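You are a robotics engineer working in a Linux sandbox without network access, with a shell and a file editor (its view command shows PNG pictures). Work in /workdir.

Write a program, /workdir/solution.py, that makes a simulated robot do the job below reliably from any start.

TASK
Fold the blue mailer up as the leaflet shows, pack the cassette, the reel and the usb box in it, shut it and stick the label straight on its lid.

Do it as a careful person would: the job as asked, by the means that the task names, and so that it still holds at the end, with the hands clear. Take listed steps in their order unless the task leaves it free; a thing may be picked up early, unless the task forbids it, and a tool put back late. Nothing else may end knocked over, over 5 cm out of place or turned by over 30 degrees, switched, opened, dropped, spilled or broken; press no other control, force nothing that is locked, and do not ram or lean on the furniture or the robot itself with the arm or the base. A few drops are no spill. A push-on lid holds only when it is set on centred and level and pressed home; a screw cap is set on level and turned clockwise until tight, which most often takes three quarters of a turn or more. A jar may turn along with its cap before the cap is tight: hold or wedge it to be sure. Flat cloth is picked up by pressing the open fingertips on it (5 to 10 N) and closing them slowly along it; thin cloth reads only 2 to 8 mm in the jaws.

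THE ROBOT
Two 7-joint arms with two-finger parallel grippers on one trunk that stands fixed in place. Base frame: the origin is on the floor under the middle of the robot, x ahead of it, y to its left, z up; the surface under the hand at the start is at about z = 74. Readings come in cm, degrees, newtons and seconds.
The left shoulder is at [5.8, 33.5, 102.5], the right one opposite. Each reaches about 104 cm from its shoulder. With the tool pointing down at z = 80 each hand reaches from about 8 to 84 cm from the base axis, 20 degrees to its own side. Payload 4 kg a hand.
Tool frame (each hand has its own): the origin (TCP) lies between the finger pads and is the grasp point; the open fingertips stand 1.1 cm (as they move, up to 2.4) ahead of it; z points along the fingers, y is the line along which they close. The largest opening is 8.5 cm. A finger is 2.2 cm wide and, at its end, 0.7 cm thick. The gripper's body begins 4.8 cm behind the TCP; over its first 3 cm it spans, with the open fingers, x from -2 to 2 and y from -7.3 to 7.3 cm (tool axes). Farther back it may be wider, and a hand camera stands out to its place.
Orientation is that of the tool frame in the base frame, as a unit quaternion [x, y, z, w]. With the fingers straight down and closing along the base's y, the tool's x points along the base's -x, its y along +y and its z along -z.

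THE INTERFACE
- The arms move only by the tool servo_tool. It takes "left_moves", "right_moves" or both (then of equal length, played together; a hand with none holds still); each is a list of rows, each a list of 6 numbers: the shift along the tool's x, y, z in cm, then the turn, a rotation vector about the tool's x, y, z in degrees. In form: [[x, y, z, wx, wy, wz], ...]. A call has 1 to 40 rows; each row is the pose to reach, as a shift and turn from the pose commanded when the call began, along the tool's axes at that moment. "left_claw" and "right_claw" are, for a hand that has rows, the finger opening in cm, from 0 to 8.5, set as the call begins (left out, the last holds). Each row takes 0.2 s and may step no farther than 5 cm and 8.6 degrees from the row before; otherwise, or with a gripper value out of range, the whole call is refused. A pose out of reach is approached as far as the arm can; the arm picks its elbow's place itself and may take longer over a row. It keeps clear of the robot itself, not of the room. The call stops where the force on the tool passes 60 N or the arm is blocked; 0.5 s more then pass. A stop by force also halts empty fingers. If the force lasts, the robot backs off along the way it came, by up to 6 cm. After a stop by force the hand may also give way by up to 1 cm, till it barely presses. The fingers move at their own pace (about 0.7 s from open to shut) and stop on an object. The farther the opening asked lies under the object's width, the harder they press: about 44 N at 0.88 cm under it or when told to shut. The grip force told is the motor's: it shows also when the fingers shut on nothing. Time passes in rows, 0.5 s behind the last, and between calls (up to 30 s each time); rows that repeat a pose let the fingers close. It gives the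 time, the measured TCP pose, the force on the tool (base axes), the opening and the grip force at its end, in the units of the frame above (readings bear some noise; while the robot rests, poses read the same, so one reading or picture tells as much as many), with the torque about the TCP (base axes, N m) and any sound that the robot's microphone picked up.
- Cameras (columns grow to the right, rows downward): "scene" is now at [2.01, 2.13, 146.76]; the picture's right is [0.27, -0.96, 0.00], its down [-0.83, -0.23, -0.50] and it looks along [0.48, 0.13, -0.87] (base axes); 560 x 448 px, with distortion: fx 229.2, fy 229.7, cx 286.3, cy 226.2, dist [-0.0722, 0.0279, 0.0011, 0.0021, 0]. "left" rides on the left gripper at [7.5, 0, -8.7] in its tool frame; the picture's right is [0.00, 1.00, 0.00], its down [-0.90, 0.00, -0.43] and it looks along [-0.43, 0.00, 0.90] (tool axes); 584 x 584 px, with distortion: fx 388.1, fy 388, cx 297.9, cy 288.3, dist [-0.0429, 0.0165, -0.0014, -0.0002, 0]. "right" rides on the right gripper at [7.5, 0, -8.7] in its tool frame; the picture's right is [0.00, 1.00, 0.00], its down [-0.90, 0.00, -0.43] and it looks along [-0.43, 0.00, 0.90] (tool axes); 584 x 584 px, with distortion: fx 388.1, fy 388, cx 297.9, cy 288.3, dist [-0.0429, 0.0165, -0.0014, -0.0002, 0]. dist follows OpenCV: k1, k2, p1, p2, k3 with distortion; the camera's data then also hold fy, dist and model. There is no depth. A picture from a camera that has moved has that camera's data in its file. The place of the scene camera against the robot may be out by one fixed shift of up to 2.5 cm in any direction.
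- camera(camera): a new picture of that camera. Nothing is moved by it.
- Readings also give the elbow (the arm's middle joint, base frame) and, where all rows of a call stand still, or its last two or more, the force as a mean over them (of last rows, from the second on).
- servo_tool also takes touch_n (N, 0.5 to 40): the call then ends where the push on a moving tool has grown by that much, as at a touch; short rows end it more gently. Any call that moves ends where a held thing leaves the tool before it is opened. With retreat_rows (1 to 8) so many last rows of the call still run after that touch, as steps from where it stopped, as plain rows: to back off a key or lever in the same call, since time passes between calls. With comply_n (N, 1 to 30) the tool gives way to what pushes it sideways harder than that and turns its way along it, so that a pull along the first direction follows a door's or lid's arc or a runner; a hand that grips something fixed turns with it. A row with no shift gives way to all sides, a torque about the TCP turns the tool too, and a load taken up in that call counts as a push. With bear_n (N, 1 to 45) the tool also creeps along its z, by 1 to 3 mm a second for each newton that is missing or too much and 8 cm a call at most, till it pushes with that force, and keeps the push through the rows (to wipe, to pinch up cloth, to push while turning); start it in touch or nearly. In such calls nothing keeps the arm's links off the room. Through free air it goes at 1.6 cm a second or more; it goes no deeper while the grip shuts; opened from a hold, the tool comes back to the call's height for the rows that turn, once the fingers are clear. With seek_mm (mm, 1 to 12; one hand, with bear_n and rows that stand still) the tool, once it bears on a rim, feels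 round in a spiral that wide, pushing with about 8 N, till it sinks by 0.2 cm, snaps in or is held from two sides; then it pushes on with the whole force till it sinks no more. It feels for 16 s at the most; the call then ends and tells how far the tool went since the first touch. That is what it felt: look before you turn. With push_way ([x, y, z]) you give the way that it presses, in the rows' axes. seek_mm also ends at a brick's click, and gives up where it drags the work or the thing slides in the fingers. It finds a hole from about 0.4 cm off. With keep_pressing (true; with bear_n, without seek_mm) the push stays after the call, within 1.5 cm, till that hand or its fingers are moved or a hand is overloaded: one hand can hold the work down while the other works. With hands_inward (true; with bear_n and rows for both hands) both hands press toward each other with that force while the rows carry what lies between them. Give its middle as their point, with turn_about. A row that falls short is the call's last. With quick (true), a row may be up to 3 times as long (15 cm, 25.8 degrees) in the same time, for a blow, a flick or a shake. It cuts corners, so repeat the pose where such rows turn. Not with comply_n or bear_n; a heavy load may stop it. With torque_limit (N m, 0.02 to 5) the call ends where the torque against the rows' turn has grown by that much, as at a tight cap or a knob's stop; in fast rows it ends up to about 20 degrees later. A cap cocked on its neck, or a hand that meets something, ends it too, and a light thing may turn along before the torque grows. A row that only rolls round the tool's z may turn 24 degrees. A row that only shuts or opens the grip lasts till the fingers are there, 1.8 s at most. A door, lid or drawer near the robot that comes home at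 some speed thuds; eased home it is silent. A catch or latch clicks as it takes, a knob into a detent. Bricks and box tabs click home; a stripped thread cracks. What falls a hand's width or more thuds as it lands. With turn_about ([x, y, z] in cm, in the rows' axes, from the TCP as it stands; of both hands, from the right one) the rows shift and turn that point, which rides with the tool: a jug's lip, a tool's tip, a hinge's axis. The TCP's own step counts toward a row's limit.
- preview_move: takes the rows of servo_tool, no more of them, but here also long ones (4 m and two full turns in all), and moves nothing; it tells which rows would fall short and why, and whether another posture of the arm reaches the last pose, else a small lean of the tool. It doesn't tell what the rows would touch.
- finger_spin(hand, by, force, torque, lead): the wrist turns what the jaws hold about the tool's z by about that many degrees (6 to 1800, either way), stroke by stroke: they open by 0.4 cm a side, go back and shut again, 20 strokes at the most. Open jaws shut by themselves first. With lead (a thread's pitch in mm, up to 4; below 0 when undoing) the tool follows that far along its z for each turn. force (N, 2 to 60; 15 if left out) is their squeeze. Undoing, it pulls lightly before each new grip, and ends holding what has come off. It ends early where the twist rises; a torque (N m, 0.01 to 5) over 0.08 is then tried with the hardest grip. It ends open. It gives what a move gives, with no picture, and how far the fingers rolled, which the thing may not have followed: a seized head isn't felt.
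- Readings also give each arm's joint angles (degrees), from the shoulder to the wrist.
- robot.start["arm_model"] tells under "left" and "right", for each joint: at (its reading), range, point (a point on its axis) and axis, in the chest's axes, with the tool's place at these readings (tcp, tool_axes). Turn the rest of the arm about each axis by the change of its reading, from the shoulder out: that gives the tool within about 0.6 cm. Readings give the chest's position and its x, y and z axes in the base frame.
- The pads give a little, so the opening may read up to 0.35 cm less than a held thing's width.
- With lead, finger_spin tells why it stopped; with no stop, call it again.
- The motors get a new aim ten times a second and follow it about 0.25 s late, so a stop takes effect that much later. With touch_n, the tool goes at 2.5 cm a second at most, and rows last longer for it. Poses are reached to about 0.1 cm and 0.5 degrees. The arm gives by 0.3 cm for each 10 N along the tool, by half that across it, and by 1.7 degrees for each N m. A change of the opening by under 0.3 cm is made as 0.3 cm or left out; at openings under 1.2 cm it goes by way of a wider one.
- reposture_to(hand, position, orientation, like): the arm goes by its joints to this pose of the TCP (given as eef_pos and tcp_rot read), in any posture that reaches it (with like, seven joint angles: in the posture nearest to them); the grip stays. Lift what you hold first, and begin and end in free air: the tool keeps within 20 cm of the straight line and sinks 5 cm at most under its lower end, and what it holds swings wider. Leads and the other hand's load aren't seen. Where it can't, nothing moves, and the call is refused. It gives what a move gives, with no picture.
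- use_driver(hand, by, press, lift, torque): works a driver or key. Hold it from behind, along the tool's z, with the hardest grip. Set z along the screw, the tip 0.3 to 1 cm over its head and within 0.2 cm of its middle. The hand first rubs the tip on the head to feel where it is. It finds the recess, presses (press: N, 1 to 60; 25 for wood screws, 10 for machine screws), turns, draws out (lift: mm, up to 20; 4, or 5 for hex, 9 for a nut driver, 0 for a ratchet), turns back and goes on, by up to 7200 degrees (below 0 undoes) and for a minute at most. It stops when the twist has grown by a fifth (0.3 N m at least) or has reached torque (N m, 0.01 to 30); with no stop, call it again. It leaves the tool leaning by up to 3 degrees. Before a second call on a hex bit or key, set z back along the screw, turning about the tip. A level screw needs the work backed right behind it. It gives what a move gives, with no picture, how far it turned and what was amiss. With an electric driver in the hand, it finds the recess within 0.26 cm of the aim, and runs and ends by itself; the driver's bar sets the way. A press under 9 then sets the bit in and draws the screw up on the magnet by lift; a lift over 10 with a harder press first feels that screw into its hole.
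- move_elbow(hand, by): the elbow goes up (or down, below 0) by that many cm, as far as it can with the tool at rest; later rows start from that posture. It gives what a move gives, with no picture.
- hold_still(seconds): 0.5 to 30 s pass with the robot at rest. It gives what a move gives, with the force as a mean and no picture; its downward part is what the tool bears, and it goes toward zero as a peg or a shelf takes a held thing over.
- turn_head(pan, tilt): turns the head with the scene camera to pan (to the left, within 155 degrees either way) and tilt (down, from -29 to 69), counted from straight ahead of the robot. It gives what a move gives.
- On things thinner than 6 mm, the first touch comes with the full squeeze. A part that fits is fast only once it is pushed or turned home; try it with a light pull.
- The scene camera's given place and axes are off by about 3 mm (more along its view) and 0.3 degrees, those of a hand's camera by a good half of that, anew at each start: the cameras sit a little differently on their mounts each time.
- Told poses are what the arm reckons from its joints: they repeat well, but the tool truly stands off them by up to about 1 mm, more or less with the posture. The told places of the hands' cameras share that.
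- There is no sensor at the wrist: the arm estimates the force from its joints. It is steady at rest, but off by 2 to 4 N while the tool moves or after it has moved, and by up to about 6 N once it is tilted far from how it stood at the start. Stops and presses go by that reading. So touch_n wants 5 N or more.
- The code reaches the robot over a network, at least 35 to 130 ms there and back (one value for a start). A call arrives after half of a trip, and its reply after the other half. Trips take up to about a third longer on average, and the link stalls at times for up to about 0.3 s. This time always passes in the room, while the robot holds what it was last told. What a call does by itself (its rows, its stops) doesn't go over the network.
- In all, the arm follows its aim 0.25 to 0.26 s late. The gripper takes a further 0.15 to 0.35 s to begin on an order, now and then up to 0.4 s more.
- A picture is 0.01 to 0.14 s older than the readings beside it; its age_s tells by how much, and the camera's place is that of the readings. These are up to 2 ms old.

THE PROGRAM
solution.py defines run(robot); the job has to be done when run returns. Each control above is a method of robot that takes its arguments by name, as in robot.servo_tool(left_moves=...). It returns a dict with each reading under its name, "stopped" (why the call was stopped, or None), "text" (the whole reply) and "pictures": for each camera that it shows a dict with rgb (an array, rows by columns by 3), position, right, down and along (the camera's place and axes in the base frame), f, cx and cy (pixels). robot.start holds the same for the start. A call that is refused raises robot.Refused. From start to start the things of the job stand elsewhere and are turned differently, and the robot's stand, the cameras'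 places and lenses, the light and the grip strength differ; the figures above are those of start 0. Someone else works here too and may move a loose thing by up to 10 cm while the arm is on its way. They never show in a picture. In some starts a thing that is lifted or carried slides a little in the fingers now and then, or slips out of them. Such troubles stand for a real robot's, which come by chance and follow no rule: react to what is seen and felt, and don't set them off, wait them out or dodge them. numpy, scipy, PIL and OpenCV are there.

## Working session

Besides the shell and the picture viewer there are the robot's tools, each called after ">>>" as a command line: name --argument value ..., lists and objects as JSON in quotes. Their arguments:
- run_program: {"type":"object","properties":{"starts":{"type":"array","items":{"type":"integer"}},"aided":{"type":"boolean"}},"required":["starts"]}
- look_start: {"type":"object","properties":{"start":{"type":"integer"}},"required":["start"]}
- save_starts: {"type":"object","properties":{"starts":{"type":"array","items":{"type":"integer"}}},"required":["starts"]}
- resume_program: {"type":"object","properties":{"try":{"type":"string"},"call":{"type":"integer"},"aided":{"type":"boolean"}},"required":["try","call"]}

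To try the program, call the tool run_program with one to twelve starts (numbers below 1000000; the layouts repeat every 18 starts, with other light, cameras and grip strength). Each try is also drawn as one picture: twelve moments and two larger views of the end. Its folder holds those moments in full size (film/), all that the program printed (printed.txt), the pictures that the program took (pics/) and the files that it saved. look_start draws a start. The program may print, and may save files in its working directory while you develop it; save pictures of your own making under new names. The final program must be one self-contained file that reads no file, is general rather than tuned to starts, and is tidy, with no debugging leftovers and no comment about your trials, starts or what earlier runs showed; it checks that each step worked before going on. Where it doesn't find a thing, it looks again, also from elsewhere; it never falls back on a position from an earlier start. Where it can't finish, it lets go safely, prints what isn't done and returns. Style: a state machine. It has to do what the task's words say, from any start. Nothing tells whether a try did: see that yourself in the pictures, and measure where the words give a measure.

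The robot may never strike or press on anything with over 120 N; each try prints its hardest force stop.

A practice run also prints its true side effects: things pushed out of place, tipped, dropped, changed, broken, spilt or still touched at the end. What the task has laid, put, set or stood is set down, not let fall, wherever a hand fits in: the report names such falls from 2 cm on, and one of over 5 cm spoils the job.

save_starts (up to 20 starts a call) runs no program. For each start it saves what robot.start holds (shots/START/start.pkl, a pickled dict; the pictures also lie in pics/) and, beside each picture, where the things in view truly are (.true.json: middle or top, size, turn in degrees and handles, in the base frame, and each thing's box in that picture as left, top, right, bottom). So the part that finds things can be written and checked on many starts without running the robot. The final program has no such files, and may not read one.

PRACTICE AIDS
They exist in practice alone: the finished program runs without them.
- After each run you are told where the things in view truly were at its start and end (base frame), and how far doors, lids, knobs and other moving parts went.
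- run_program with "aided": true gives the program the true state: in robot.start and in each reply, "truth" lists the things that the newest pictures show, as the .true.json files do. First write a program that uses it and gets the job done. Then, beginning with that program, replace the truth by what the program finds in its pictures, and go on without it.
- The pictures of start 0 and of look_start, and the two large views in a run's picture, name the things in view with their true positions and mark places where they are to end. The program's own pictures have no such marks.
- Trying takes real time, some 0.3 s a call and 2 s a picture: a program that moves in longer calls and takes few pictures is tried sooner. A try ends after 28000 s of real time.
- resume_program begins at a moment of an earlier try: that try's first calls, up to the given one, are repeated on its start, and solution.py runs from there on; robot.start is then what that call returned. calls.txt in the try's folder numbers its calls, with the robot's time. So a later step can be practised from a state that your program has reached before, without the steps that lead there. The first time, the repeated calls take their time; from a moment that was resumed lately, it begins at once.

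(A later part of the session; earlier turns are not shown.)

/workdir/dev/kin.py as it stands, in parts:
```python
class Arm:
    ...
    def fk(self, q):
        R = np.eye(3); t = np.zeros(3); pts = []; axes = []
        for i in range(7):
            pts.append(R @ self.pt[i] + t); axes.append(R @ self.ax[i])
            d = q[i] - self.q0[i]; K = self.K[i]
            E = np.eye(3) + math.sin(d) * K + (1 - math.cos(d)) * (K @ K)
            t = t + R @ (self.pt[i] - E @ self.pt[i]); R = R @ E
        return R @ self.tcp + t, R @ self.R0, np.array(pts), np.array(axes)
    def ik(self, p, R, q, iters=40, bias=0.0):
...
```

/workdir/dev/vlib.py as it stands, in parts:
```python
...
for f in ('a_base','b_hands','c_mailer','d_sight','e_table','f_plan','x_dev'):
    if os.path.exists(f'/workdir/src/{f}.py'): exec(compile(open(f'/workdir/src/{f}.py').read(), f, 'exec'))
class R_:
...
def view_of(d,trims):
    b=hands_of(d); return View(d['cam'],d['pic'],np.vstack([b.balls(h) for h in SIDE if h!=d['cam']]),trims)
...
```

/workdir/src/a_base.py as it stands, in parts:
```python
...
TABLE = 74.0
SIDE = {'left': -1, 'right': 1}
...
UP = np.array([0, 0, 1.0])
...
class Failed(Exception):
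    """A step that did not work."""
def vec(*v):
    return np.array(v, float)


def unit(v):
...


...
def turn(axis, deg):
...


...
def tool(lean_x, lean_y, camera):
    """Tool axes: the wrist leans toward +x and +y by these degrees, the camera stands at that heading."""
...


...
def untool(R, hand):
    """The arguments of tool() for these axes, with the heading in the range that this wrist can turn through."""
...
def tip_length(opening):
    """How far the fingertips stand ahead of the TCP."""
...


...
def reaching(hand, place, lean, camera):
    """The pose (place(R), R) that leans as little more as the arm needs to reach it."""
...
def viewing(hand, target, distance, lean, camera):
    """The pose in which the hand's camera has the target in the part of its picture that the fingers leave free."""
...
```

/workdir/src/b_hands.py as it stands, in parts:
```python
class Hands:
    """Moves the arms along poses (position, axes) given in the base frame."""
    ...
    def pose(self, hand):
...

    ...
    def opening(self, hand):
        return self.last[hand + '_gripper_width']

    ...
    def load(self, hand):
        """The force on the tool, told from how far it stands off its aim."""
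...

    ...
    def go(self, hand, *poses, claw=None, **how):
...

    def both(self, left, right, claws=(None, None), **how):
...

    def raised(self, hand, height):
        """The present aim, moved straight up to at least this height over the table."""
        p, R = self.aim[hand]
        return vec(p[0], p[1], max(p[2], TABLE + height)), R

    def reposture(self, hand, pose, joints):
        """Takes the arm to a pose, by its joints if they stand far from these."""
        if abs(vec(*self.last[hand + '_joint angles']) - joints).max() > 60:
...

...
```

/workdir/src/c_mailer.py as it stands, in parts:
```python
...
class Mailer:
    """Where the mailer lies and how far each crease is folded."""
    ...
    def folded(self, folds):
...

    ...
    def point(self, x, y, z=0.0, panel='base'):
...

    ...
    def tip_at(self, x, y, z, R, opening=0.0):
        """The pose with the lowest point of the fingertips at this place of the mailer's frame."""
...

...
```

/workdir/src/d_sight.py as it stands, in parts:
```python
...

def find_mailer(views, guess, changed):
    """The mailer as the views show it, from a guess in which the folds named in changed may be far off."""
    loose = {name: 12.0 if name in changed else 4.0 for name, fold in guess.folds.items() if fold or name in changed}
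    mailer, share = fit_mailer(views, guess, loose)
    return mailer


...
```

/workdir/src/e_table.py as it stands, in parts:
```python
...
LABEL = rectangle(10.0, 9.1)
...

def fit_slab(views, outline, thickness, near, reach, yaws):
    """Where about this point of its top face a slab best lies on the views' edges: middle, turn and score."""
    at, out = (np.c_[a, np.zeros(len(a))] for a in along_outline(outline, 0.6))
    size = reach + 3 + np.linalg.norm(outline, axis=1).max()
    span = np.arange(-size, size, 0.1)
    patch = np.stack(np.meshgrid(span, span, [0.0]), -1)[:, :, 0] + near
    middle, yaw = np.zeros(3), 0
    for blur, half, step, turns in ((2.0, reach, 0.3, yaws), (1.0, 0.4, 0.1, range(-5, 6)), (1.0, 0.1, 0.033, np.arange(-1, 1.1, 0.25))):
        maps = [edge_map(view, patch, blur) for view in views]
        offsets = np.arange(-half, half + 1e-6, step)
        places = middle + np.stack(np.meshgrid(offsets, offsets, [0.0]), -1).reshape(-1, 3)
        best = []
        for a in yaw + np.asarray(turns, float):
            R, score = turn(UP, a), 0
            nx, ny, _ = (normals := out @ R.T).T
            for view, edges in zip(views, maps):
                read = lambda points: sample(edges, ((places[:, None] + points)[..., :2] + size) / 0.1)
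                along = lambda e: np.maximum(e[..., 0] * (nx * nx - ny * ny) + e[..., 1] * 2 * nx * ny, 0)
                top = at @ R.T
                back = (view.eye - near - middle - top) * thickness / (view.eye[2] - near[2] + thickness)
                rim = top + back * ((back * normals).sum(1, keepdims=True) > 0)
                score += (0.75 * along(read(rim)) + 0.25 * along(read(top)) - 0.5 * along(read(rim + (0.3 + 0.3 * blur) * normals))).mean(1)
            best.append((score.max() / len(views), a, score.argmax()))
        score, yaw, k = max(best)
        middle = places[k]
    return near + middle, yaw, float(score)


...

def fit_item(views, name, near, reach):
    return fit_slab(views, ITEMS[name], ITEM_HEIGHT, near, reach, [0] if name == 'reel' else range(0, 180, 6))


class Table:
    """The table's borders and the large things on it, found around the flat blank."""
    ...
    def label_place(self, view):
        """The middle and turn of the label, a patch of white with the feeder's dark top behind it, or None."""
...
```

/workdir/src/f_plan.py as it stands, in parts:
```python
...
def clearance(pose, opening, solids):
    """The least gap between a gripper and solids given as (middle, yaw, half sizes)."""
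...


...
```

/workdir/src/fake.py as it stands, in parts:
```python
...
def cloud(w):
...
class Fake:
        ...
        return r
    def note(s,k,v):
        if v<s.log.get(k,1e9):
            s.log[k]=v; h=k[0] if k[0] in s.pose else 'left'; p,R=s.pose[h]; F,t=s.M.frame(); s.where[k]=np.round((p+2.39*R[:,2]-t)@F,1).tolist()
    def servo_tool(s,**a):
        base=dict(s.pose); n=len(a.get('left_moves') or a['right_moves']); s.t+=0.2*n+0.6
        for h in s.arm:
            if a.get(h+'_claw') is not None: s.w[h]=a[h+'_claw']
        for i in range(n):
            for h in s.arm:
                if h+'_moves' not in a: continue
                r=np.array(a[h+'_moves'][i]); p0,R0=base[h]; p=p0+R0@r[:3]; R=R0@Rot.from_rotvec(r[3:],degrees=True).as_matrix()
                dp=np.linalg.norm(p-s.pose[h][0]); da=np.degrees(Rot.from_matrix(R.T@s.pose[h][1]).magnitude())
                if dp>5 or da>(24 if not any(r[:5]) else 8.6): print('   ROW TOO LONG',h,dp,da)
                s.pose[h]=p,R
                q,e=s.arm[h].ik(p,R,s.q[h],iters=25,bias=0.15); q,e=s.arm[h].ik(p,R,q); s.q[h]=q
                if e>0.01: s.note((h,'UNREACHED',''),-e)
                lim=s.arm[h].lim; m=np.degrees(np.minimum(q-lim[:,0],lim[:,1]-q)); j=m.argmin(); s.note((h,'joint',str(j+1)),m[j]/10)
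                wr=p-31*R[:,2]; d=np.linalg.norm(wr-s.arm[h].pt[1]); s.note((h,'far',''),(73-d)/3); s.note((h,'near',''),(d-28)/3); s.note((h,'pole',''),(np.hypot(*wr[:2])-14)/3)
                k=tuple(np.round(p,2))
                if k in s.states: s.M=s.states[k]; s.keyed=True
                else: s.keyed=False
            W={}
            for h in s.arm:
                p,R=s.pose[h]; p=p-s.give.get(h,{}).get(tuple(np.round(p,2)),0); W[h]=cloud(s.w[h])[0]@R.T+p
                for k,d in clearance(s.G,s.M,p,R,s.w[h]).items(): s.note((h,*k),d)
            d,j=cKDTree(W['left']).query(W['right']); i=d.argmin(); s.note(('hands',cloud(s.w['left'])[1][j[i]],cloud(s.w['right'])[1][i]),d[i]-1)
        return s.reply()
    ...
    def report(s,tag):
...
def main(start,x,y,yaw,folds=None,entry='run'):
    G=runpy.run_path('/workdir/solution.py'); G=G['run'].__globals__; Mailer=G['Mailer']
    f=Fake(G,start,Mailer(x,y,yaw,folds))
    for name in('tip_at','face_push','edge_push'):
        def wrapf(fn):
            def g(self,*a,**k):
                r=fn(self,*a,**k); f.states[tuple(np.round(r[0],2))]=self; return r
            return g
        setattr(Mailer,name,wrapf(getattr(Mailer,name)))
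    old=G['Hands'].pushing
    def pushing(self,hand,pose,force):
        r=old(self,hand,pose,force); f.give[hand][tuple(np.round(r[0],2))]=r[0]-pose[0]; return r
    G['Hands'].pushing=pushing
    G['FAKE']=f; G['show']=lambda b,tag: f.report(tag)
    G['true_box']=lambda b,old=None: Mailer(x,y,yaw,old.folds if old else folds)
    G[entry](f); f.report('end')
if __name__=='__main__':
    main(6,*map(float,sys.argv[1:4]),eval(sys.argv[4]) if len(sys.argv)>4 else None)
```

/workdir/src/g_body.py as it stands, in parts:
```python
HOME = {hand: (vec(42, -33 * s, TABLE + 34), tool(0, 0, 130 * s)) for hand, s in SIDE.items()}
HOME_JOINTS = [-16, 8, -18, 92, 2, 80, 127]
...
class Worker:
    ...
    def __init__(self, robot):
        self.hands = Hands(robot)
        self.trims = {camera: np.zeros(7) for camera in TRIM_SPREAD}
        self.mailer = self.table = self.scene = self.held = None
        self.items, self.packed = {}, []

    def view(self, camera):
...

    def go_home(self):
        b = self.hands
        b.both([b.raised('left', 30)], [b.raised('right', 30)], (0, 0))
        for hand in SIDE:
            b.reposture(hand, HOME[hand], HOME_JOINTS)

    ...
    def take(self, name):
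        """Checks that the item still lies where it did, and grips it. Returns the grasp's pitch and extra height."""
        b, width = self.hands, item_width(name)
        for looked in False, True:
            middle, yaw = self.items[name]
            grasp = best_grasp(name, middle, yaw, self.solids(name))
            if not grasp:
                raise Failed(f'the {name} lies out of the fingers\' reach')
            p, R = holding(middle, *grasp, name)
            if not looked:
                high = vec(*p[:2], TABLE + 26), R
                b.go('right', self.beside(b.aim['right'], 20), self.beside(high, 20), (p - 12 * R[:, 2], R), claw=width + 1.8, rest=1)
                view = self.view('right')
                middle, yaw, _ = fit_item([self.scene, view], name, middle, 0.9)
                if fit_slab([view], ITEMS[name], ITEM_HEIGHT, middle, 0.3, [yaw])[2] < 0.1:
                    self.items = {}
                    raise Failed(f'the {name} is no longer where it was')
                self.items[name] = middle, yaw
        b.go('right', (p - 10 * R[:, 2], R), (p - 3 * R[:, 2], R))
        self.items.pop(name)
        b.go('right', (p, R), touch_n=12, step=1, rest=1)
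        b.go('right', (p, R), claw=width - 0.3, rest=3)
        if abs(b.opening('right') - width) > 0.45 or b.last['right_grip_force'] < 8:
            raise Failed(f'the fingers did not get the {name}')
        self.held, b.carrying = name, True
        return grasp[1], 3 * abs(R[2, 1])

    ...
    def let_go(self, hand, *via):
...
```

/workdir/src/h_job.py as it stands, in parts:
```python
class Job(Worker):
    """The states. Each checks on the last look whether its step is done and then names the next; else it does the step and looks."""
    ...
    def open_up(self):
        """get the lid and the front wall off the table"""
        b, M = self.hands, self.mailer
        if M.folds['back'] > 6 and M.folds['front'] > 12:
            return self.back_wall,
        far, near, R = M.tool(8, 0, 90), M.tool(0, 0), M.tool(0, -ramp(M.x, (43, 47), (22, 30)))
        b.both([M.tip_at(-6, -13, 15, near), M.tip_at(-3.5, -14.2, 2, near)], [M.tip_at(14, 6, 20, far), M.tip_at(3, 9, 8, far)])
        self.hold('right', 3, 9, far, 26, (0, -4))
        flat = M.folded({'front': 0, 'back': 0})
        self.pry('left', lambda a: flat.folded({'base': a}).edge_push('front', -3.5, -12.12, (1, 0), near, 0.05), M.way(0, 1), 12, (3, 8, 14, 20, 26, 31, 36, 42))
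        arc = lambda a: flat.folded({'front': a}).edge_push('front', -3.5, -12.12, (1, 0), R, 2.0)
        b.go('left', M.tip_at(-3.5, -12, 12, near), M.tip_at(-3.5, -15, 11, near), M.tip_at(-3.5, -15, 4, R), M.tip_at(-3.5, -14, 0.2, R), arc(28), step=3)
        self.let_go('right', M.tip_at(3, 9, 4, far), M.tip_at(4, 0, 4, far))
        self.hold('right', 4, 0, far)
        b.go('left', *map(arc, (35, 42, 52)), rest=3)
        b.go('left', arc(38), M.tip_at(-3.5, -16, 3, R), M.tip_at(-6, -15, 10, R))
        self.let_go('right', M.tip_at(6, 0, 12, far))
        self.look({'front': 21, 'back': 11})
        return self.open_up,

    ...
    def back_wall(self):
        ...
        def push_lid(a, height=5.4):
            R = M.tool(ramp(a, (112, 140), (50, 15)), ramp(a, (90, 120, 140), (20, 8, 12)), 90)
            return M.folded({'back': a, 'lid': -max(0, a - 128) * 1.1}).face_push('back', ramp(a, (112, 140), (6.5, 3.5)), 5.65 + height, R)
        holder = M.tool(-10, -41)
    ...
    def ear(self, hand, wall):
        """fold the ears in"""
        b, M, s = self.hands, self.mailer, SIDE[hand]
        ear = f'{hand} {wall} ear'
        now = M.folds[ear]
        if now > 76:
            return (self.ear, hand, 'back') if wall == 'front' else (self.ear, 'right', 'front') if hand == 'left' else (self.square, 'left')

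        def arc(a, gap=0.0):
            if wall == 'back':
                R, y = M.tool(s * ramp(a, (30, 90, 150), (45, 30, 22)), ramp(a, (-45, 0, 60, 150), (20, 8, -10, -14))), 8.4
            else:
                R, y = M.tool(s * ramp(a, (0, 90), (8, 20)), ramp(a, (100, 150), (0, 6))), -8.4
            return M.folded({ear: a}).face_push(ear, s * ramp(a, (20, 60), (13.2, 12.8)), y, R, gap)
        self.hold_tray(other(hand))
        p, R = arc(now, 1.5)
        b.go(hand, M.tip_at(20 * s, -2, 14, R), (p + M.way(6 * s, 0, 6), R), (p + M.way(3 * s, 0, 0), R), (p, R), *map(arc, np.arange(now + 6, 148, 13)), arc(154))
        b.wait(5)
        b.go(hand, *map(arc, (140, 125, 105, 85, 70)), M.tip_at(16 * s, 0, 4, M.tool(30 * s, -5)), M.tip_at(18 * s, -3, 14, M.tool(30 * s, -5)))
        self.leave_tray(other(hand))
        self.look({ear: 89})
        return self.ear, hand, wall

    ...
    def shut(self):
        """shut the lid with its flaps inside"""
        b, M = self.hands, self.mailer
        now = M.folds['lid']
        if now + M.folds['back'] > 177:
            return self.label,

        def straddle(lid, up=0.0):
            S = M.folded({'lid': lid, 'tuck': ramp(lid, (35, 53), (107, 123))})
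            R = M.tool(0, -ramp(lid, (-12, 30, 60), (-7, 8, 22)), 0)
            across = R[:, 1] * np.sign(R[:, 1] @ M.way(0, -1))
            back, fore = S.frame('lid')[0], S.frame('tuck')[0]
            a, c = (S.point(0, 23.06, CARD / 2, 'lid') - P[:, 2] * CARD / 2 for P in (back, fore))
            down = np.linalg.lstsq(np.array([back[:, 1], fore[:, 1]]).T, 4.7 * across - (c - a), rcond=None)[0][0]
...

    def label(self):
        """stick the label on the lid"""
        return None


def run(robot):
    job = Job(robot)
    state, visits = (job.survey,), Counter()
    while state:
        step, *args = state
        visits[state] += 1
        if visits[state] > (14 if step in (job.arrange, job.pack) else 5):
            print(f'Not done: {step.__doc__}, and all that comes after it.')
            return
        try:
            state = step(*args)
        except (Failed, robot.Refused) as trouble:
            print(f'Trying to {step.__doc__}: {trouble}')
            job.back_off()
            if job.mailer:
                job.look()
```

```bash
cd /workdir/src; python3 - <<'E'
s=open('h_job.py').read()
old=s[s.index("    def label(self):"):s.index("def run(robot):")]
new='''    def fetch_label(self):
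        """take the label off the feeder"""
        b = self.hands
        self.go_home()
        found = self.table.label_place(self.view('scene')) or self.table.label
        if not found:
            raise Failed('the label was not found')
        b.go('left', viewing('left', found[0], 34, (0, -8), -135), rest=1)
        middle, yaw, score = fit_slab([self.view('left')], LABEL, 0, found[0], 3, found[1] + np.arange(-15, 16, 5))
        if score < 0.45:
            raise Failed('the label was not seen on the feeder')
        self.skew = float(np.clip(-93 - yaw, -20, -8))
        grip = lambda up, out=0.0: label_grip(middle + up * UP, yaw, self.skew, out=out)
        b.both([b.raised('left', 32), HOME['left']], [(vec(42, -25, TABLE + 24), tool(0, -45, 180)), grip(9, 14), grip(5, 6), grip(0.4, 4)], (0, 2.6))
        b.go('right', grip(0.4), step=2, rest=1)
        b.go('right', grip(0.7), claw=0, rest=5)
        b.go('right', grip(8), step=0.7)
        b.go('right', grip(9, 14), step=2, rest=1)
        if fit_slab([self.view('scene')], LABEL, 0, middle, 0.6, [yaw])[2] > 0.3:
            raise Failed('the label stayed on the feeder')
        return self.lay_label,

    def label_on_lid(self):
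        """Where the left hand's camera sees the label on the lid, against where it belongs: shift, turn and score."""
        M = self.mailer
        middle, yaw, score = fit_slab([self.view('left')], LABEL, 0, M.point(*LABEL_AT), 2.4, M.yaw + np.arange(-20, 21, 4))
        return middle - M.point(*LABEL_AT), yaw - M.yaw, score

    def lay_label(self):
        """lay the label straight on the lid"""
        b, M = self.hands, self.mailer
        middle, yaw = M.point(*LABEL_AT), M.yaw
        grip = lambda up, roll=0.0, out=0.0: label_grip(middle + (0.9 + up) * UP, yaw, self.skew, roll, out)
        eye = viewing('left', middle, 26, (-6, 10), -120)
        b.both([eye], [grip(9), grip(9, 20)], step=3, rest=3)
        for _ in range(3):
            b.go('right', grip(6, 20), step=2)
            b.go('right', grip(1, 20), grip(0.4, 10), grip(0), step=0.6, rest=2)
            off, turned, score = self.label_on_lid()
            if score < 0.3 or (np.linalg.norm(off) < 0.35 and abs(turned) < 2):
                break
            b.go('right', grip(1, 20), grip(6, 20), step=1)
            middle, yaw = middle - off, yaw - turned
        R = M.tool(-20, 5, 0)
        on = M.tip_at(1, 0.5, LABEL_AT[2], R)
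        b.go('left', (on[0] + 8 * UP, R), (on[0] + 2 * UP, R))
        b.go('left', on, b.pushing('left', on, -8 * UP), step=1, rest=2)
        b.go('right', grip(0.6), claw=1.2, rest=4)
        b.go('right', grip(0.6, 0, 5), step=0.7)
        b.go('right', grip(10, 0, 8))
        self.let_go('left', (on[0] + 10 * UP, R))
        self.look()
        return self.rub_label,

    def rub_label(self):
        """rub the label down"""
        b, M = self.hands, self.mailer
        left, right, (x, _, z) = M.tool(-35, 0), M.tool(35, 0), LABEL_AT
        on = M.tip_at(-6, 0, z, left)
        b.go('left', (on[0] + 5 * UP, left), (on[0] + UP, left), b.pushing('left', on, -14 * UP), step=2, rest=1)
        for y in 0, 1.8, -1.8, 3.5, -3.5:
            start, end = (M.tip_at(x + dx, y, z, right) for dx in (-4.3, 4.6))
            b.go('right', (start[0] + 2 * UP, right), start, *[b.pushing('right', pose, -7 * UP) for pose in (start, start, end, end)], (end[0] + 2 * UP, right), step=1.2)
        b.go('right', b.raised('right', 16))
        self.let_go('left', (on[0] + 10 * UP, left))
        self.look({'lid': 90})
        b.go('left', viewing('left', M.point(*LABEL_AT), 26, (-6, 10), -120), rest=1)
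        off, turned, score = self.label_on_lid()
        self.go_home()
        if score < 0.3 or np.linalg.norm(off) > 1 or abs(turned) > 5:
            print('Not done: the label does not lie straight in its place on the lid.')
        return None


'''
s=s.replace(old,new).replace("return self.label,","return self.fetch_label,")
open('h_job.py','w').write(s)
s=open('f_plan.py').read()
s+='''

LABEL_AT = vec(2.0, 0, 6.75)


def label_grip(middle, yaw, skew, roll=0.0, out=0.0):
    """The right hand's pose, from the side, with its fingertips on the near right corner of a label that lies so."""
    L = turn(UP, yaw)
    R = L @ turn((1, 0, 0), roll) @ turn(UP, skew) @ tool(80, 0, -90)
    return middle + L @ vec(3.6, -3.25, 0) - (tip_length(0) + out) * R[:, 2], R
'''
open('f_plan.py','w').write(s)
s=open('g_body.py').read()
s=s.replace("self.mailer = self.table = self.scene = self.held = None","self.mailer = self.table = self.scene = self.held = self.skew = None")
open('g_body.py','w').write(s)
E
cat > mk.sh <<'E'
#!/bin/sh
# usage: mk.sh [dev file...]  (joined after the program)
cd /workdir/src && cat a_base.py b_hands.py c_mailer.py d_sight.py e_table.py f_plan.py g_body.py h_job.py "$@" > ../solution.py && python3 -m py_compile ../solution.py
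E
python3 - <<'E'
# layout table for the fake
import pickle,glob,json,numpy as np
exec(open('/workdir/dev/vlib.py').read())
cal=pickle.load(open('/tmp/cal.pkl','rb')); out={}
for f in sorted(cal):
    D,T,_=pickle.load(open(f,'rb')); trims,x,y,yaw=cal[f]; v=view_of(D[0],trims); t=Table(v,Mailer(x,y,yaw))
    out[int(f[-11:-9])-18]=dict(table=t.__dict__,T=T,M=(x,y,yaw))
pickle.dump(out,open('/workdir/dev/layouts.pkl','wb')); pickle.dump(cal,open('/workdir/dev/cal.pkl','wb'))
print({k:('leaflet' in v['T'],'label feeder' in v['T']) for k,v in out.items()})
E
cat > fake2.py <<'E'
"""Runs the whole state machine on a kinematic stand-in: python3 fake2.py LAYOUT [state names to report]"""
import sys, pickle, runpy, types, inspect, numpy as np
sys.path.insert(0,'/workdir/src')
from fake import *
class Fake2(Fake):
    def __init__(s,G,n):
        L=pickle.load(open('/workdir/dev/layouts.pkl','rb'))[n]; Fake.__init__(s,G,n,G['Mailer'](*L['M'])); s.L=L; T=L['T']; s.grip={'left':0,'right':0}
        s.items={k:(np.array([*T[k]['centre'][:2],T[k]['centre'][2]+.8]),T[k]['yaw']) for k in G['ITEMS']}; s.quiet=False
        s.leaf=T.get('leaflet') or dict(centre=[73,33.5,87],yaw=-90)
    def reply(s):
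        r=Fake.reply(s)
        for h in s.arm: r[h+'_elbow']=s.arm[h].fk(s.q[h])[2][3]; r[h+'_grip_force']=20
        for h in s.arm:
            if s.w[h]==0.3: r[h+'_gripper_width']=0.9
        r['text']='heard: click'; return r
    def turn_head(s,**k): return {}
    def reposture_to(s,hand,position,orientation,like):
        s.pose[hand]=np.array(position),Rot.from_quat(orientation).as_matrix(); s.q[hand]=s.arm[hand].ik(*s.pose[hand],np.radians(like))[0]; return s.reply()
    def extra(s,h,W,names):
        G=s.G; t=s.L['table']; T=s.L['T']; out={}
        def box(c,yaw,half): d=abs((W-c)@G['turn'](G['UP'],yaw))-half; return np.linalg.norm(d.clip(0),axis=1)+np.minimum(d.max(1),0)
        out['FENCE']=box(np.array([t['far']+1,t['right']+100,74]),0,np.array([1,100,11.3]))
        out['FEEDER']=box(np.array(T['label feeder']['centre']),T['label feeder']['yaw'],np.array([6,5.9,3.75]))
        P=(W-[*s.leaf['centre'][:2],74])@G['turn'](G['UP'],s.leaf['yaw']); u=unit([11.65,27.5]); a=(P[:,1]+9.65)*u[0]+P[:,2]*u[1]; n=(P[:,1]+9.65)*u[1]-P[:,2]*u[0]
        d=abs(np.c_[P[:,0],a-15,n-1.5])-[21,15,1.5]; out['LEAFLET']=np.linalg.norm(d.clip(0),axis=1)+np.minimum(d.max(1),0)
        for k,(m,yaw) in s.job.items.items(): out[k]=box(m-[0,0,.8],yaw,np.array([*G['ITEMS'][k].max(0),.8]))+(0.8 if k=='reel' else 0)
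        for k,d in out.items(): i=d.argmin(); s.note((h,k,names[i].replace('pad','tip')),d[i])
def main(n,only):
    G=runpy.run_path('/workdir/solution.py')['Job'].survey.__globals__; f=Fake2(G,n); Mailer=G['Mailer']; Job=G['Job']; Hands=G['Hands']
    for name in('tip_at','face_push','edge_push'):
        def wrapf(fn):
            def g(self,*a,**k):
                r=fn(self,*a,**k); f.states[tuple(np.round(r[0],2))]=self; return r
            return g
        setattr(Mailer,name,wrapf(getattr(Mailer,name)))
    old=Hands.pushing
    def pushing(self,hand,pose,force):
        r=old(self,hand,pose,force); f.give[hand][tuple(np.round(r[0],2))]=r[0]-pose[0]; return r
    Hands.pushing=pushing; Hands.load=lambda self,h: -12*unit(self.aim[h][0]*[1,1,0]*0+[f.job.mailer.x,f.job.mailer.y,0]-self.aim[h][0]*[1,1,0])
    move=Hands.move
    def moved(self,*a,**k):
        fr=[x for x in inspect.stack(0) if x.function in Job.__dict__]; name=fr[0].function if fr else '?'
        f.check=not only or any(x.function in only for x in fr)
        r=move(self,*a,**k)
        sub=[x for x in inspect.stack(0) if x.function in G['Worker'].__dict__]
        if f.check: f.report(f"{name}{'>'+sub[-1].function if sub else ''}:{fr[0].lineno if fr else ''}")
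        f.log={}; return r
    Hands.move=moved
    def survey(self):
        f.job=self; self.go_home(); self.mailer=f.M; t=G['Table'].__new__(G['Table']); t.__dict__.update(f.L['table']); self.table=t; t.label_place=lambda v:t.label; return self.arrange,
    def find_items(self):
        self.go_home(); self.items={k:v for k,v in f.items.items() if k not in self.packed}; self.scene=1
    Job.survey=survey; Job.find_items=find_items; Job.view=lambda self,c:None
    def find(views,guess,changed): f.M=guess; return guess
    look=Job.look
    def looked(self,expected=None): f.M=self.mailer.folded(expected or {}); look(self,expected)
    Job.look=looked; G['find_mailer']=find
    G['fit_item']=lambda views,name,near,reach:(*f.job.items[name],1)
    G['fit_slab']=lambda views,o,th,near,reach,yaws:(near,float(np.median(yaws)),0 if reach==0.6 else 1)
    run=G.get('real_run',G['run']); run(f); print('time',round(f.t))
if __name__=='__main__':
    for n in sys.argv[1].split(','): print('LAYOUT',n); main(int(n),sys.argv[2:])
E
python3 - <<'E'
s=open('/workdir/src/fake.py').read()
s=s.replace("""            W={}
            for h in s.arm:""","""            W={}
            if not getattr(s,'check',True): continue
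            for h in s.arm:""")
s=s.replace("""                for k,d in clearance(s.G,s.M,p,R,s.w[h]).items(): s.note((h,*k),d)
""","""                if h+'_moves' not in a and i and not s.keyed: continue
                if p[2]<104:
                    for k,d in clearance(s.G,s.M,p,R,s.w[h]).items(): s.note((h,*k),d)
                if hasattr(s,'extra'): s.extra(h,W[h],cloud(s.w[h])[1])
""")
s=s.replace("q,e=s.arm[h].ik(p,R,s.q[h],iters=25,bias=0.15)","q,e=s.arm[h].ik(p,R,s.q[h],iters=4,bias=0.3)")
open('/workdir/src/fake.py','w').write(s)
E
./mk.sh; cd /tmp; time python3 /workdir/src/fake2.py 6 2>&1 | cut -c1-260 | head -120
```

```text
{0: (True, True), 1: (True, True), 2: (True, True), 3: (True, True), 4: (True, True), 5: (True, True), 6: (False, True), 7: (False, True), 8: (True, True), 9: (True, True), 10: (True, True), 11: (True, True)}
LAYOUT 6
23 park>go_home:1072: r:UNREACHED/ -0.3[29.6,25.5,27.6], r:far/ -0.9[29.6,25.5,27.6], r:joint/4 0.0[29.6,25.5,23.7]
102 back_wall:1140: l:lid/box -0.1[-3.5,-2.7,0.1], l:lid/link- 0.2, l:tuck/body -0.1[-3.5,-2.7,0.1], l:tuck/box -0.1[-3.5,-2.7,0.1], r:right wing/link+ 0.3, r:tuck/link- 0.3
106 back_wall:1142: l:lid/link+ -0.1[-3.5,-2.7,0.1], l:lid/link- -0.1[-3.5,-2.7,0.1]
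122 back_wall:1145: l:lid/box -0.1[-3.5,-2.7,0.1], l:lid/link- 0.2, l:tuck/box -0.1[-3.5,-2.7,0.1], r:lid/link- 0.3, r:right wing/link+ 0.3, r:right wing/link- -0.1[6.4,8.7,8.5]
124 back_wall>let_go:1146: l:near/ 0.2[-7.4,-4.2,12.8]
127 look>look:849: l:near/ 0.3
136 front_wall:1161: h:link-/link+ -0.2[-4.6,-1.5,1.7]
140 front_wall:1163: h:link-/link+ -0.6[-4.3,-0.4,1.3]
149 front_wall:1165: h:link-/link+ 0.3
163 ear:1186: h:link-/cam 0.4, l:left front ear/link- 0.3
185 ear:1186: l:LEAFLET/wrist -0.9[-13.5,10.8,2.9], l:left front ear/link+ 0.1[-7.0,1.9,2.5], l:left front ear/link- 0.2, l:left wing/link- 0.2[-12.6,7.6,3.2]
206 ear:1186: h:cam/link+ 0.4, r:right front ear/link+ 0.3
228 ear:1186: r:right front ear/link+ 0.2, r:right front ear/link- 0.1[7.0,1.9,2.5], r:right wing/link+ 0.2[12.6,7.6,3.2]
291 roll_side>leave_tray:1275: h:link-/link+ 0.8
296 roll_side:1273: l:left outer/link+ 0.3, l:left top/link+ 0.4
297 roll_side:1273: l:left inner/palm 0.4, l:left top/palm 0.4
298 roll_side:1278: l:left inner/palm 0.2[-8.9,2.2,2.4], l:left top/palm 0.1[-8.9,2.2,2.4]
300 roll_side:1282: l:left front ear/palm 0.1[-9.0,1.9,0.5], l:left inner/palm -0.1[-9.0,2.1,1.1], l:left outer/palm 0.1[-9.0,2.1,1.1], l:left top/palm -0.1[-9.0,2.1,1.1]
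301 roll_side:1283: l:left back ear/link+ 0.2[-9.0,1.9,0.5], l:left inner/link- -0.1[-9.0,1.9,0.5], l:left outer/link+ -0.1[-9.0,1.9,0.5]
303 roll_side:1284: l:left inner/palm -0.1[-8.9,2.1,1.2], l:left outer/palm 0.1[-8.9,2.1,1.2]
304 roll_side:1285: l:left front ear/palm 0.0[-9.1,1.8,-0.2], l:left top/palm -0.1[-9.0,2.0,0.6]
306 roll_side:1288: l:left inner/palm 0.2[-8.9,2.2,2.4], l:left top/palm 0.1[-8.9,2.2,2.4]
335 pack:1319: r:right wing/cam 0.4
337 pack>set_down:1320: r:left inner/link+ 0.3, r:left top/link+ 0.4
388 tuck>grip_wall:1343: l:left inner/link- 0.2[-9.0,-2.4,3.2], l:left outer/link+ 0.2[-9.0,-2.4,3.2], l:left top/link+ 0.3
420 wing>grip_wall:1371: l:left inner/link- 0.2[-9.0,-2.4,3.2], l:left outer/link+ 0.2[-9.0,-2.4,3.2], l:left top/link+ 0.3
429 wing:1377: r:right wing/link+ 0.4
430 wing:1377: r:lid/link+ 0.2, r:right wing/link+ 0.2[5.6,7.2,12.6]
437 wing:1380: r:right wing/link+ 0.4
455 wing:1373: l:LEAFLET/link- 0.4
459 wing:1377: l:left wing/link- 0.4
460 wing:1377: l:left wing/link- 0.2[-5.6,7.2,12.6], l:lid/link- 0.2
467 wing:1380: l:left wing/link- 0.4
481 shut:1410: l:tuck/link+ -0.0[0.0,8.4,16.7]
484 shut:1411: l:tuck/link- -0.1[0.0,0.8,14.2]
492 shut:1413: r:lid/box -0.1[-0.7,8.4,2.5], r:right wing/box -0.1[-0.7,8.4,2.5]
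493 shut:1414: r:back/link+ 0.3, r:lid/body -0.1[-0.7,6.8,2.5], r:tuck/body 0.4
529 fetch_label:1439: r:joint/7 0.4
531 fetch_label:1440: r:FEEDER/tip- 0.1[-39.6,-0.0,7.9]
542 lay_label:1460: r:near/ 0.2[5.6,-3.2,16.6]
543 lay_label:1462: r:near/ 0.4
546 lay_label:1463: r:front/link- -0.1[5.6,-3.2,7.8], r:right front ear/link- -0.0[5.6,-3.3,8.7]
548 lay_label:1471: r:front/link- -0.0[5.6,-3.3,7.7], r:right front ear/link- 0.1[5.6,-3.3,7.7]
555 lay_label:1475: r:near/ -0.1[13.0,-5.9,19.0]
560 look>look:849: r:near/ 0.1[13.1,-5.6,19.5]
570 rub_label:1488: h:link-/link+ 0.9
586 rub_label:1488: h:link-/link+ 0.8
time 602
real	0m47.546s
user	0m47.747s
sys	0m0.042s
```

```bash
cd /workdir/src; python3 - <<'E'
s=open('h_job.py').read()
s=s.replace("else (self.square, 'left')","else (self.square, 'right')")
s=s.replace("        self.skew = float(np.clip(-93 - yaw, -20, -8))\n","").replace("yaw, self.skew, out=out","yaw, out=out").replace("yaw, self.skew, roll, out","yaw, roll, out")
open('h_job.py','w').write(s)
s=open('g_body.py').read()
s=s.replace(" = self.skew = None"," = None")
s=s.replace('''        b.both([b.raised('left', 30)], [b.raised('right', 30)], (0, 0))
''','''        b.both(*[[b.raised(hand, 24)] for hand in SIDE], (0, 0))
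''')
s=s.replace('''            b.reposture(hand, HOME[hand], HOME_JOINTS)''','''            b.reposture(hand, HOME[hand], HOME_JOINTS)''')
open('g_body.py','w').write(s)
s=open('f_plan.py').read()
s=s.replace("yaw, skew, roll=0.0","yaw, roll=0.0").replace("turn(UP, skew)","turn(UP, -8)")
open('f_plan.py','w').write(s)
s=open('b_hands.py').read()
old=s[s.index("    def raised"):s.index("    def reposture")]
s=s.replace(old,'''    def raised(self, hand, height):
        """The present aim, moved up to at least this height over the table, and leaning as far as the arm then needs."""
        p, R = self.aim[hand]
        *lean, camera = untool(R, hand)
        return reaching(hand, lambda R: vec(p[0], p[1], max(p[2], TABLE + height)), lean, camera)

''')
open('b_hands.py','w').write(s)
s=open('fake2.py').read()
s=s.replace("dict(centre=[73,33.5,87],yaw=-90)","dict(centre={6:[73,55,87],7:[78,50,87]}[n],yaw=-90)")
s=s.replace("    def turn_head","    def note(s,k,v):\n        if ENV and not (k[1] in ('FENCE','FEEDER','LEAFLET','UNREACHED','near','far','joint','pole','table','reel','usb box','cassette') or (s.M.folds['lid']>80 and k[0]!='hands' and s.pose['right'][0][1]>s.M.y)): return\n        Fake.note(s,k,v)\n    def turn_head")
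s=s.replace("class Fake2","import os; ENV=os.environ.get('ENV')\nclass Fake2")
open('fake2.py','w').write(s)
E
./mk.sh; cd /tmp; export OMP_NUM_THREADS=1 OPENBLAS_NUM_THREADS=1; (ENV=1 python3 /workdir/src/fake2.py 4,10 > a.txt 2>&1 &  ENV=1 python3 /workdir/src/fake2.py 8,7 > b.txt 2>&1; wait); cat a.txt b.txt | cut -c1-220
```

```text
LAYOUT 4
45 slide:1085: l:FEEDER/link- -0.1[16.3,-7.5,-0.2]
50 slide:1087: l:FEEDER/link- 0.1[16.3,-7.5,0.0]
118 back_wall:1135: r:FENCE/cam 0.2[12.0,24.7,0.6], r:usb box/link+ -0.2[12.0,24.7,0.6]
211 ear:1187: l:LEAFLET/body -1.5[-16.5,10.8,8.9], l:LEAFLET/box -1.3[-17.3,7.4,10.4], l:LEAFLET/wrist -1.5[-12.3,8.5,3.1]
233 ear:1187: r:near/ 0.2
323 roll_side:1274: r:near/ -0.2[8.1,2.2,2.8]
324 roll_side:1274: r:near/ -0.3[8.6,2.2,2.6]
325 roll_side:1279: r:near/ -0.4[8.9,2.2,2.4]
326 roll_side:1283: r:near/ -0.5[9.0,2.0,0.6]
329 roll_side:1285: r:near/ -0.4[8.9,2.1,1.2]
331 roll_side:1286: r:near/ -0.5[9.0,1.8,-0.0]
333 roll_side:1289: r:near/ -0.4[8.9,2.2,2.4]
334 roll_side:1290: r:joint/4 0.2, r:near/ -1.0[14.2,-2.2,15.1]
337 look>look:850: r:UNREACHED/ -0.2[15.9,-2.5,18.9], r:joint/7 0.0[16.2,-2.4,18.3], r:near/ -0.4[16.6,-2.3,17.7]
344 make_room>shift:1299: r:near/ 0.4
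584 wing:1374: l:LEAFLET/cam -1.5[-19.2,13.9,10.7], l:LEAFLET/link- -1.5[-22.5,9.7,13.1], l:LEAFLET/palm -1.5[-20.3,12.5,11.5], l:LEAFLET/vis -1.5[-13.2,13.9,9.7]
587 wing:1375: l:LEAFLET/vis -1.0[-13.2,11.6,10.7]
609 shut:1410: l:far/ 0.4
658 fetch_label:1439: r:joint/7 0.4
659 fetch_label:1440: r:FEEDER/tip- -0.1[-32.6,-7.4,7.9]
661 fetch_label:1441: r:FEEDER/tip- 0.0[-32.6,-7.4,8.2]
670 lay_label:1460: r:near/ 0.4
time 729
LAYOUT 10
11 park>take:1065: r:UNREACHED/ -0.1[-0.5,-24.0,20.0], r:far/ -0.2[-0.5,-24.0,20.0], r:joint/4 0.0[-0.5,-24.0,20.0]
158 back_wall:1146: r:UNREACHED/ -0.3[18.8,15.1,14.9], r:far/ -0.9[18.8,15.1,14.9], r:joint/4 0.0[15.6,14.6,13.4], r:joint/6 0.4
221 ear:1187: l:LEAFLET/body -1.5[-17.3,7.4,10.4], l:LEAFLET/box -0.0[-18.1,3.9,11.9], l:LEAFLET/wrist -1.5[-10.5,10.8,2.9]
401 roll_side:1270: l:FEEDER/link+ -0.3[-23.0,2.4,5.5]
449 pack>take:1316: r:UNREACHED/ -0.1[23.1,21.0,20.0], r:far/ -0.2[23.1,21.0,20.0], r:joint/4 0.0[23.1,21.0,20.0]
580 wing:1374: l:LEAFLET/body -1.5[-16.2,13.9,10.2], l:LEAFLET/link- -1.5[-23.6,8.3,13.9], l:LEAFLET/palm -1.5[-20.3,12.5,11.5], l:LEAFLET/vis -1.5[-19.2,13.9,10.7]
605 shut:1410: l:UNREACHED/ -0.7[-0.0,9.1,22.2], l:far/ -2.5[-0.0,9.1,22.2], l:joint/4 0.0[-3.3,8.4,22.7]
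607 shut:1411: l:UNREACHED/ -0.3[-0.0,8.6,18.2], l:far/ -2.0[-0.0,8.7,19.0]
610 shut:1412: l:UNREACHED/ -0.3[-0.0,7.3,16.7], l:far/ -1.5[-0.0,7.3,16.7]
654 fetch_label:1439: r:joint/7 0.4, r:near/ 0.0[-16.0,-14.2,18.9]
655 fetch_label:1440: r:FEEDER/tip- -0.0[-29.6,-12.3,7.9]
662 fetch_label:1443: r:near/ 0.0[-16.0,-14.2,18.9]
667 lay_label:1460: r:near/ 0.4
time 725
LAYOUT 8
55 park:1069: r:joint/4 0.2, r:near/ -0.7[28.5,8.8,1.0]
56 park>set_down:1070: r:near/ -0.8[28.5,8.8,-0.0]
59 park:1071: r:joint/4 0.4, r:near/ -0.3[28.3,9.0,4.0]
116 back_wall:1135: r:usb box/link+ -0.1[12.0,24.7,0.6]
120 back_wall>hold:1140: l:near/ 0.3
148 back_wall>let_go:1147: l:joint/4 0.4, l:near/ 0.0[-7.4,-4.2,12.8]
151 look>look:850: l:near/ -0.1[-8.1,-4.1,13.9]
209 ear:1187: l:LEAFLET/body -1.5[-12.3,8.5,3.1], l:LEAFLET/wrist -1.5[-10.5,10.8,2.9]
332 roll_side:1290: r:near/ -0.1[16.9,-2.2,17.1]
335 look>look:850: r:UNREACHED/ -0.0[15.5,-2.6,19.5], r:joint/7 0.0[15.5,-2.6,19.5], r:near/ 0.2
495 pack:1320: r:UNREACHED/ -0.1[23.0,-1.6,5.2], r:joint/4 0.0[23.0,-1.6,5.2], r:near/ -1.2[23.0,-1.6,5.2]
566 wing>grip_wall:1372: r:joint/5 0.2
572 wing:1374: l:LEAFLET/body -1.5[-19.2,13.9,10.7], l:LEAFLET/link- -1.5[-22.5,9.7,13.1], l:LEAFLET/vis -1.5[-20.3,12.5,11.5], l:LEAFLET/wrist -1.5[-16.2,13.9,10.2]
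575 wing:1375: l:LEAFLET/body -0.1[-13.2,11.6,10.7]
648 fetch_label:1439: r:UNREACHED/ -0.1[-11.8,-14.5,20.2], r:joint/4 0.0[-4.7,-11.6,20.6], r:joint/7 0.4, r:near/ -2.3[-11.8,-14.5,20.2], r:pole/ -1.7[-33.0,-23.2,18.9]
649 fetch_label:1440: r:FEEDER/tip- 0.1[-45.9,-18.4,7.9]
656 fetch_label:1443: r:pole/ -1.7[-33.0,-23.2,18.9]
661 lay_label:1460: r:UNREACHED/ -0.1[-12.4,-12.6,17.7], r:joint/4 0.0[-22.7,-17.9,18.3], r:near/ -2.3[-12.4,-12.6,17.7], r:pole/ -1.0[-30.4,-21.9,18.8]
time 719
LAYOUT 7
11 park>take:1065: r:far/ 0.0[5.9,-21.1,20.1]
51 slide:1085: l:far/ -0.1[16.3,7.5,22.0]
57 slide:1088: l:UNREACHED/ -0.2[15.4,6.7,18.0], l:far/ -0.5[15.4,6.7,18.0], l:joint/4 0.0[15.4,6.7,18.0]
71 slide:1085: r:far/ -0.2[16.2,-7.5,22.0]
155 back_wall:1146: r:far/ 0.1[18.8,15.1,14.9]
218 ear:1187: l:LEAFLET/wrist -0.4[-13.5,10.8,2.9]
398 roll_side:1270: l:FEEDER/link+ -0.1[-23.0,2.4,5.5]
444 pack>take:1316: r:far/ 0.4
598 shut:1410: l:UNREACHED/ -0.0[-0.0,9.1,22.2], l:far/ -0.3[-0.0,9.1,22.2], l:joint/4 0.0[-0.0,9.1,22.2]
599 shut:1411: l:far/ 0.2[-0.0,8.7,19.0]
650 fetch_label:1440: r:FEEDER/tip- -0.2[-34.7,-2.2,7.9]
651 fetch_label:1441: r:FEEDER/tip- 0.0[-34.7,-2.2,8.2]
time 721
```

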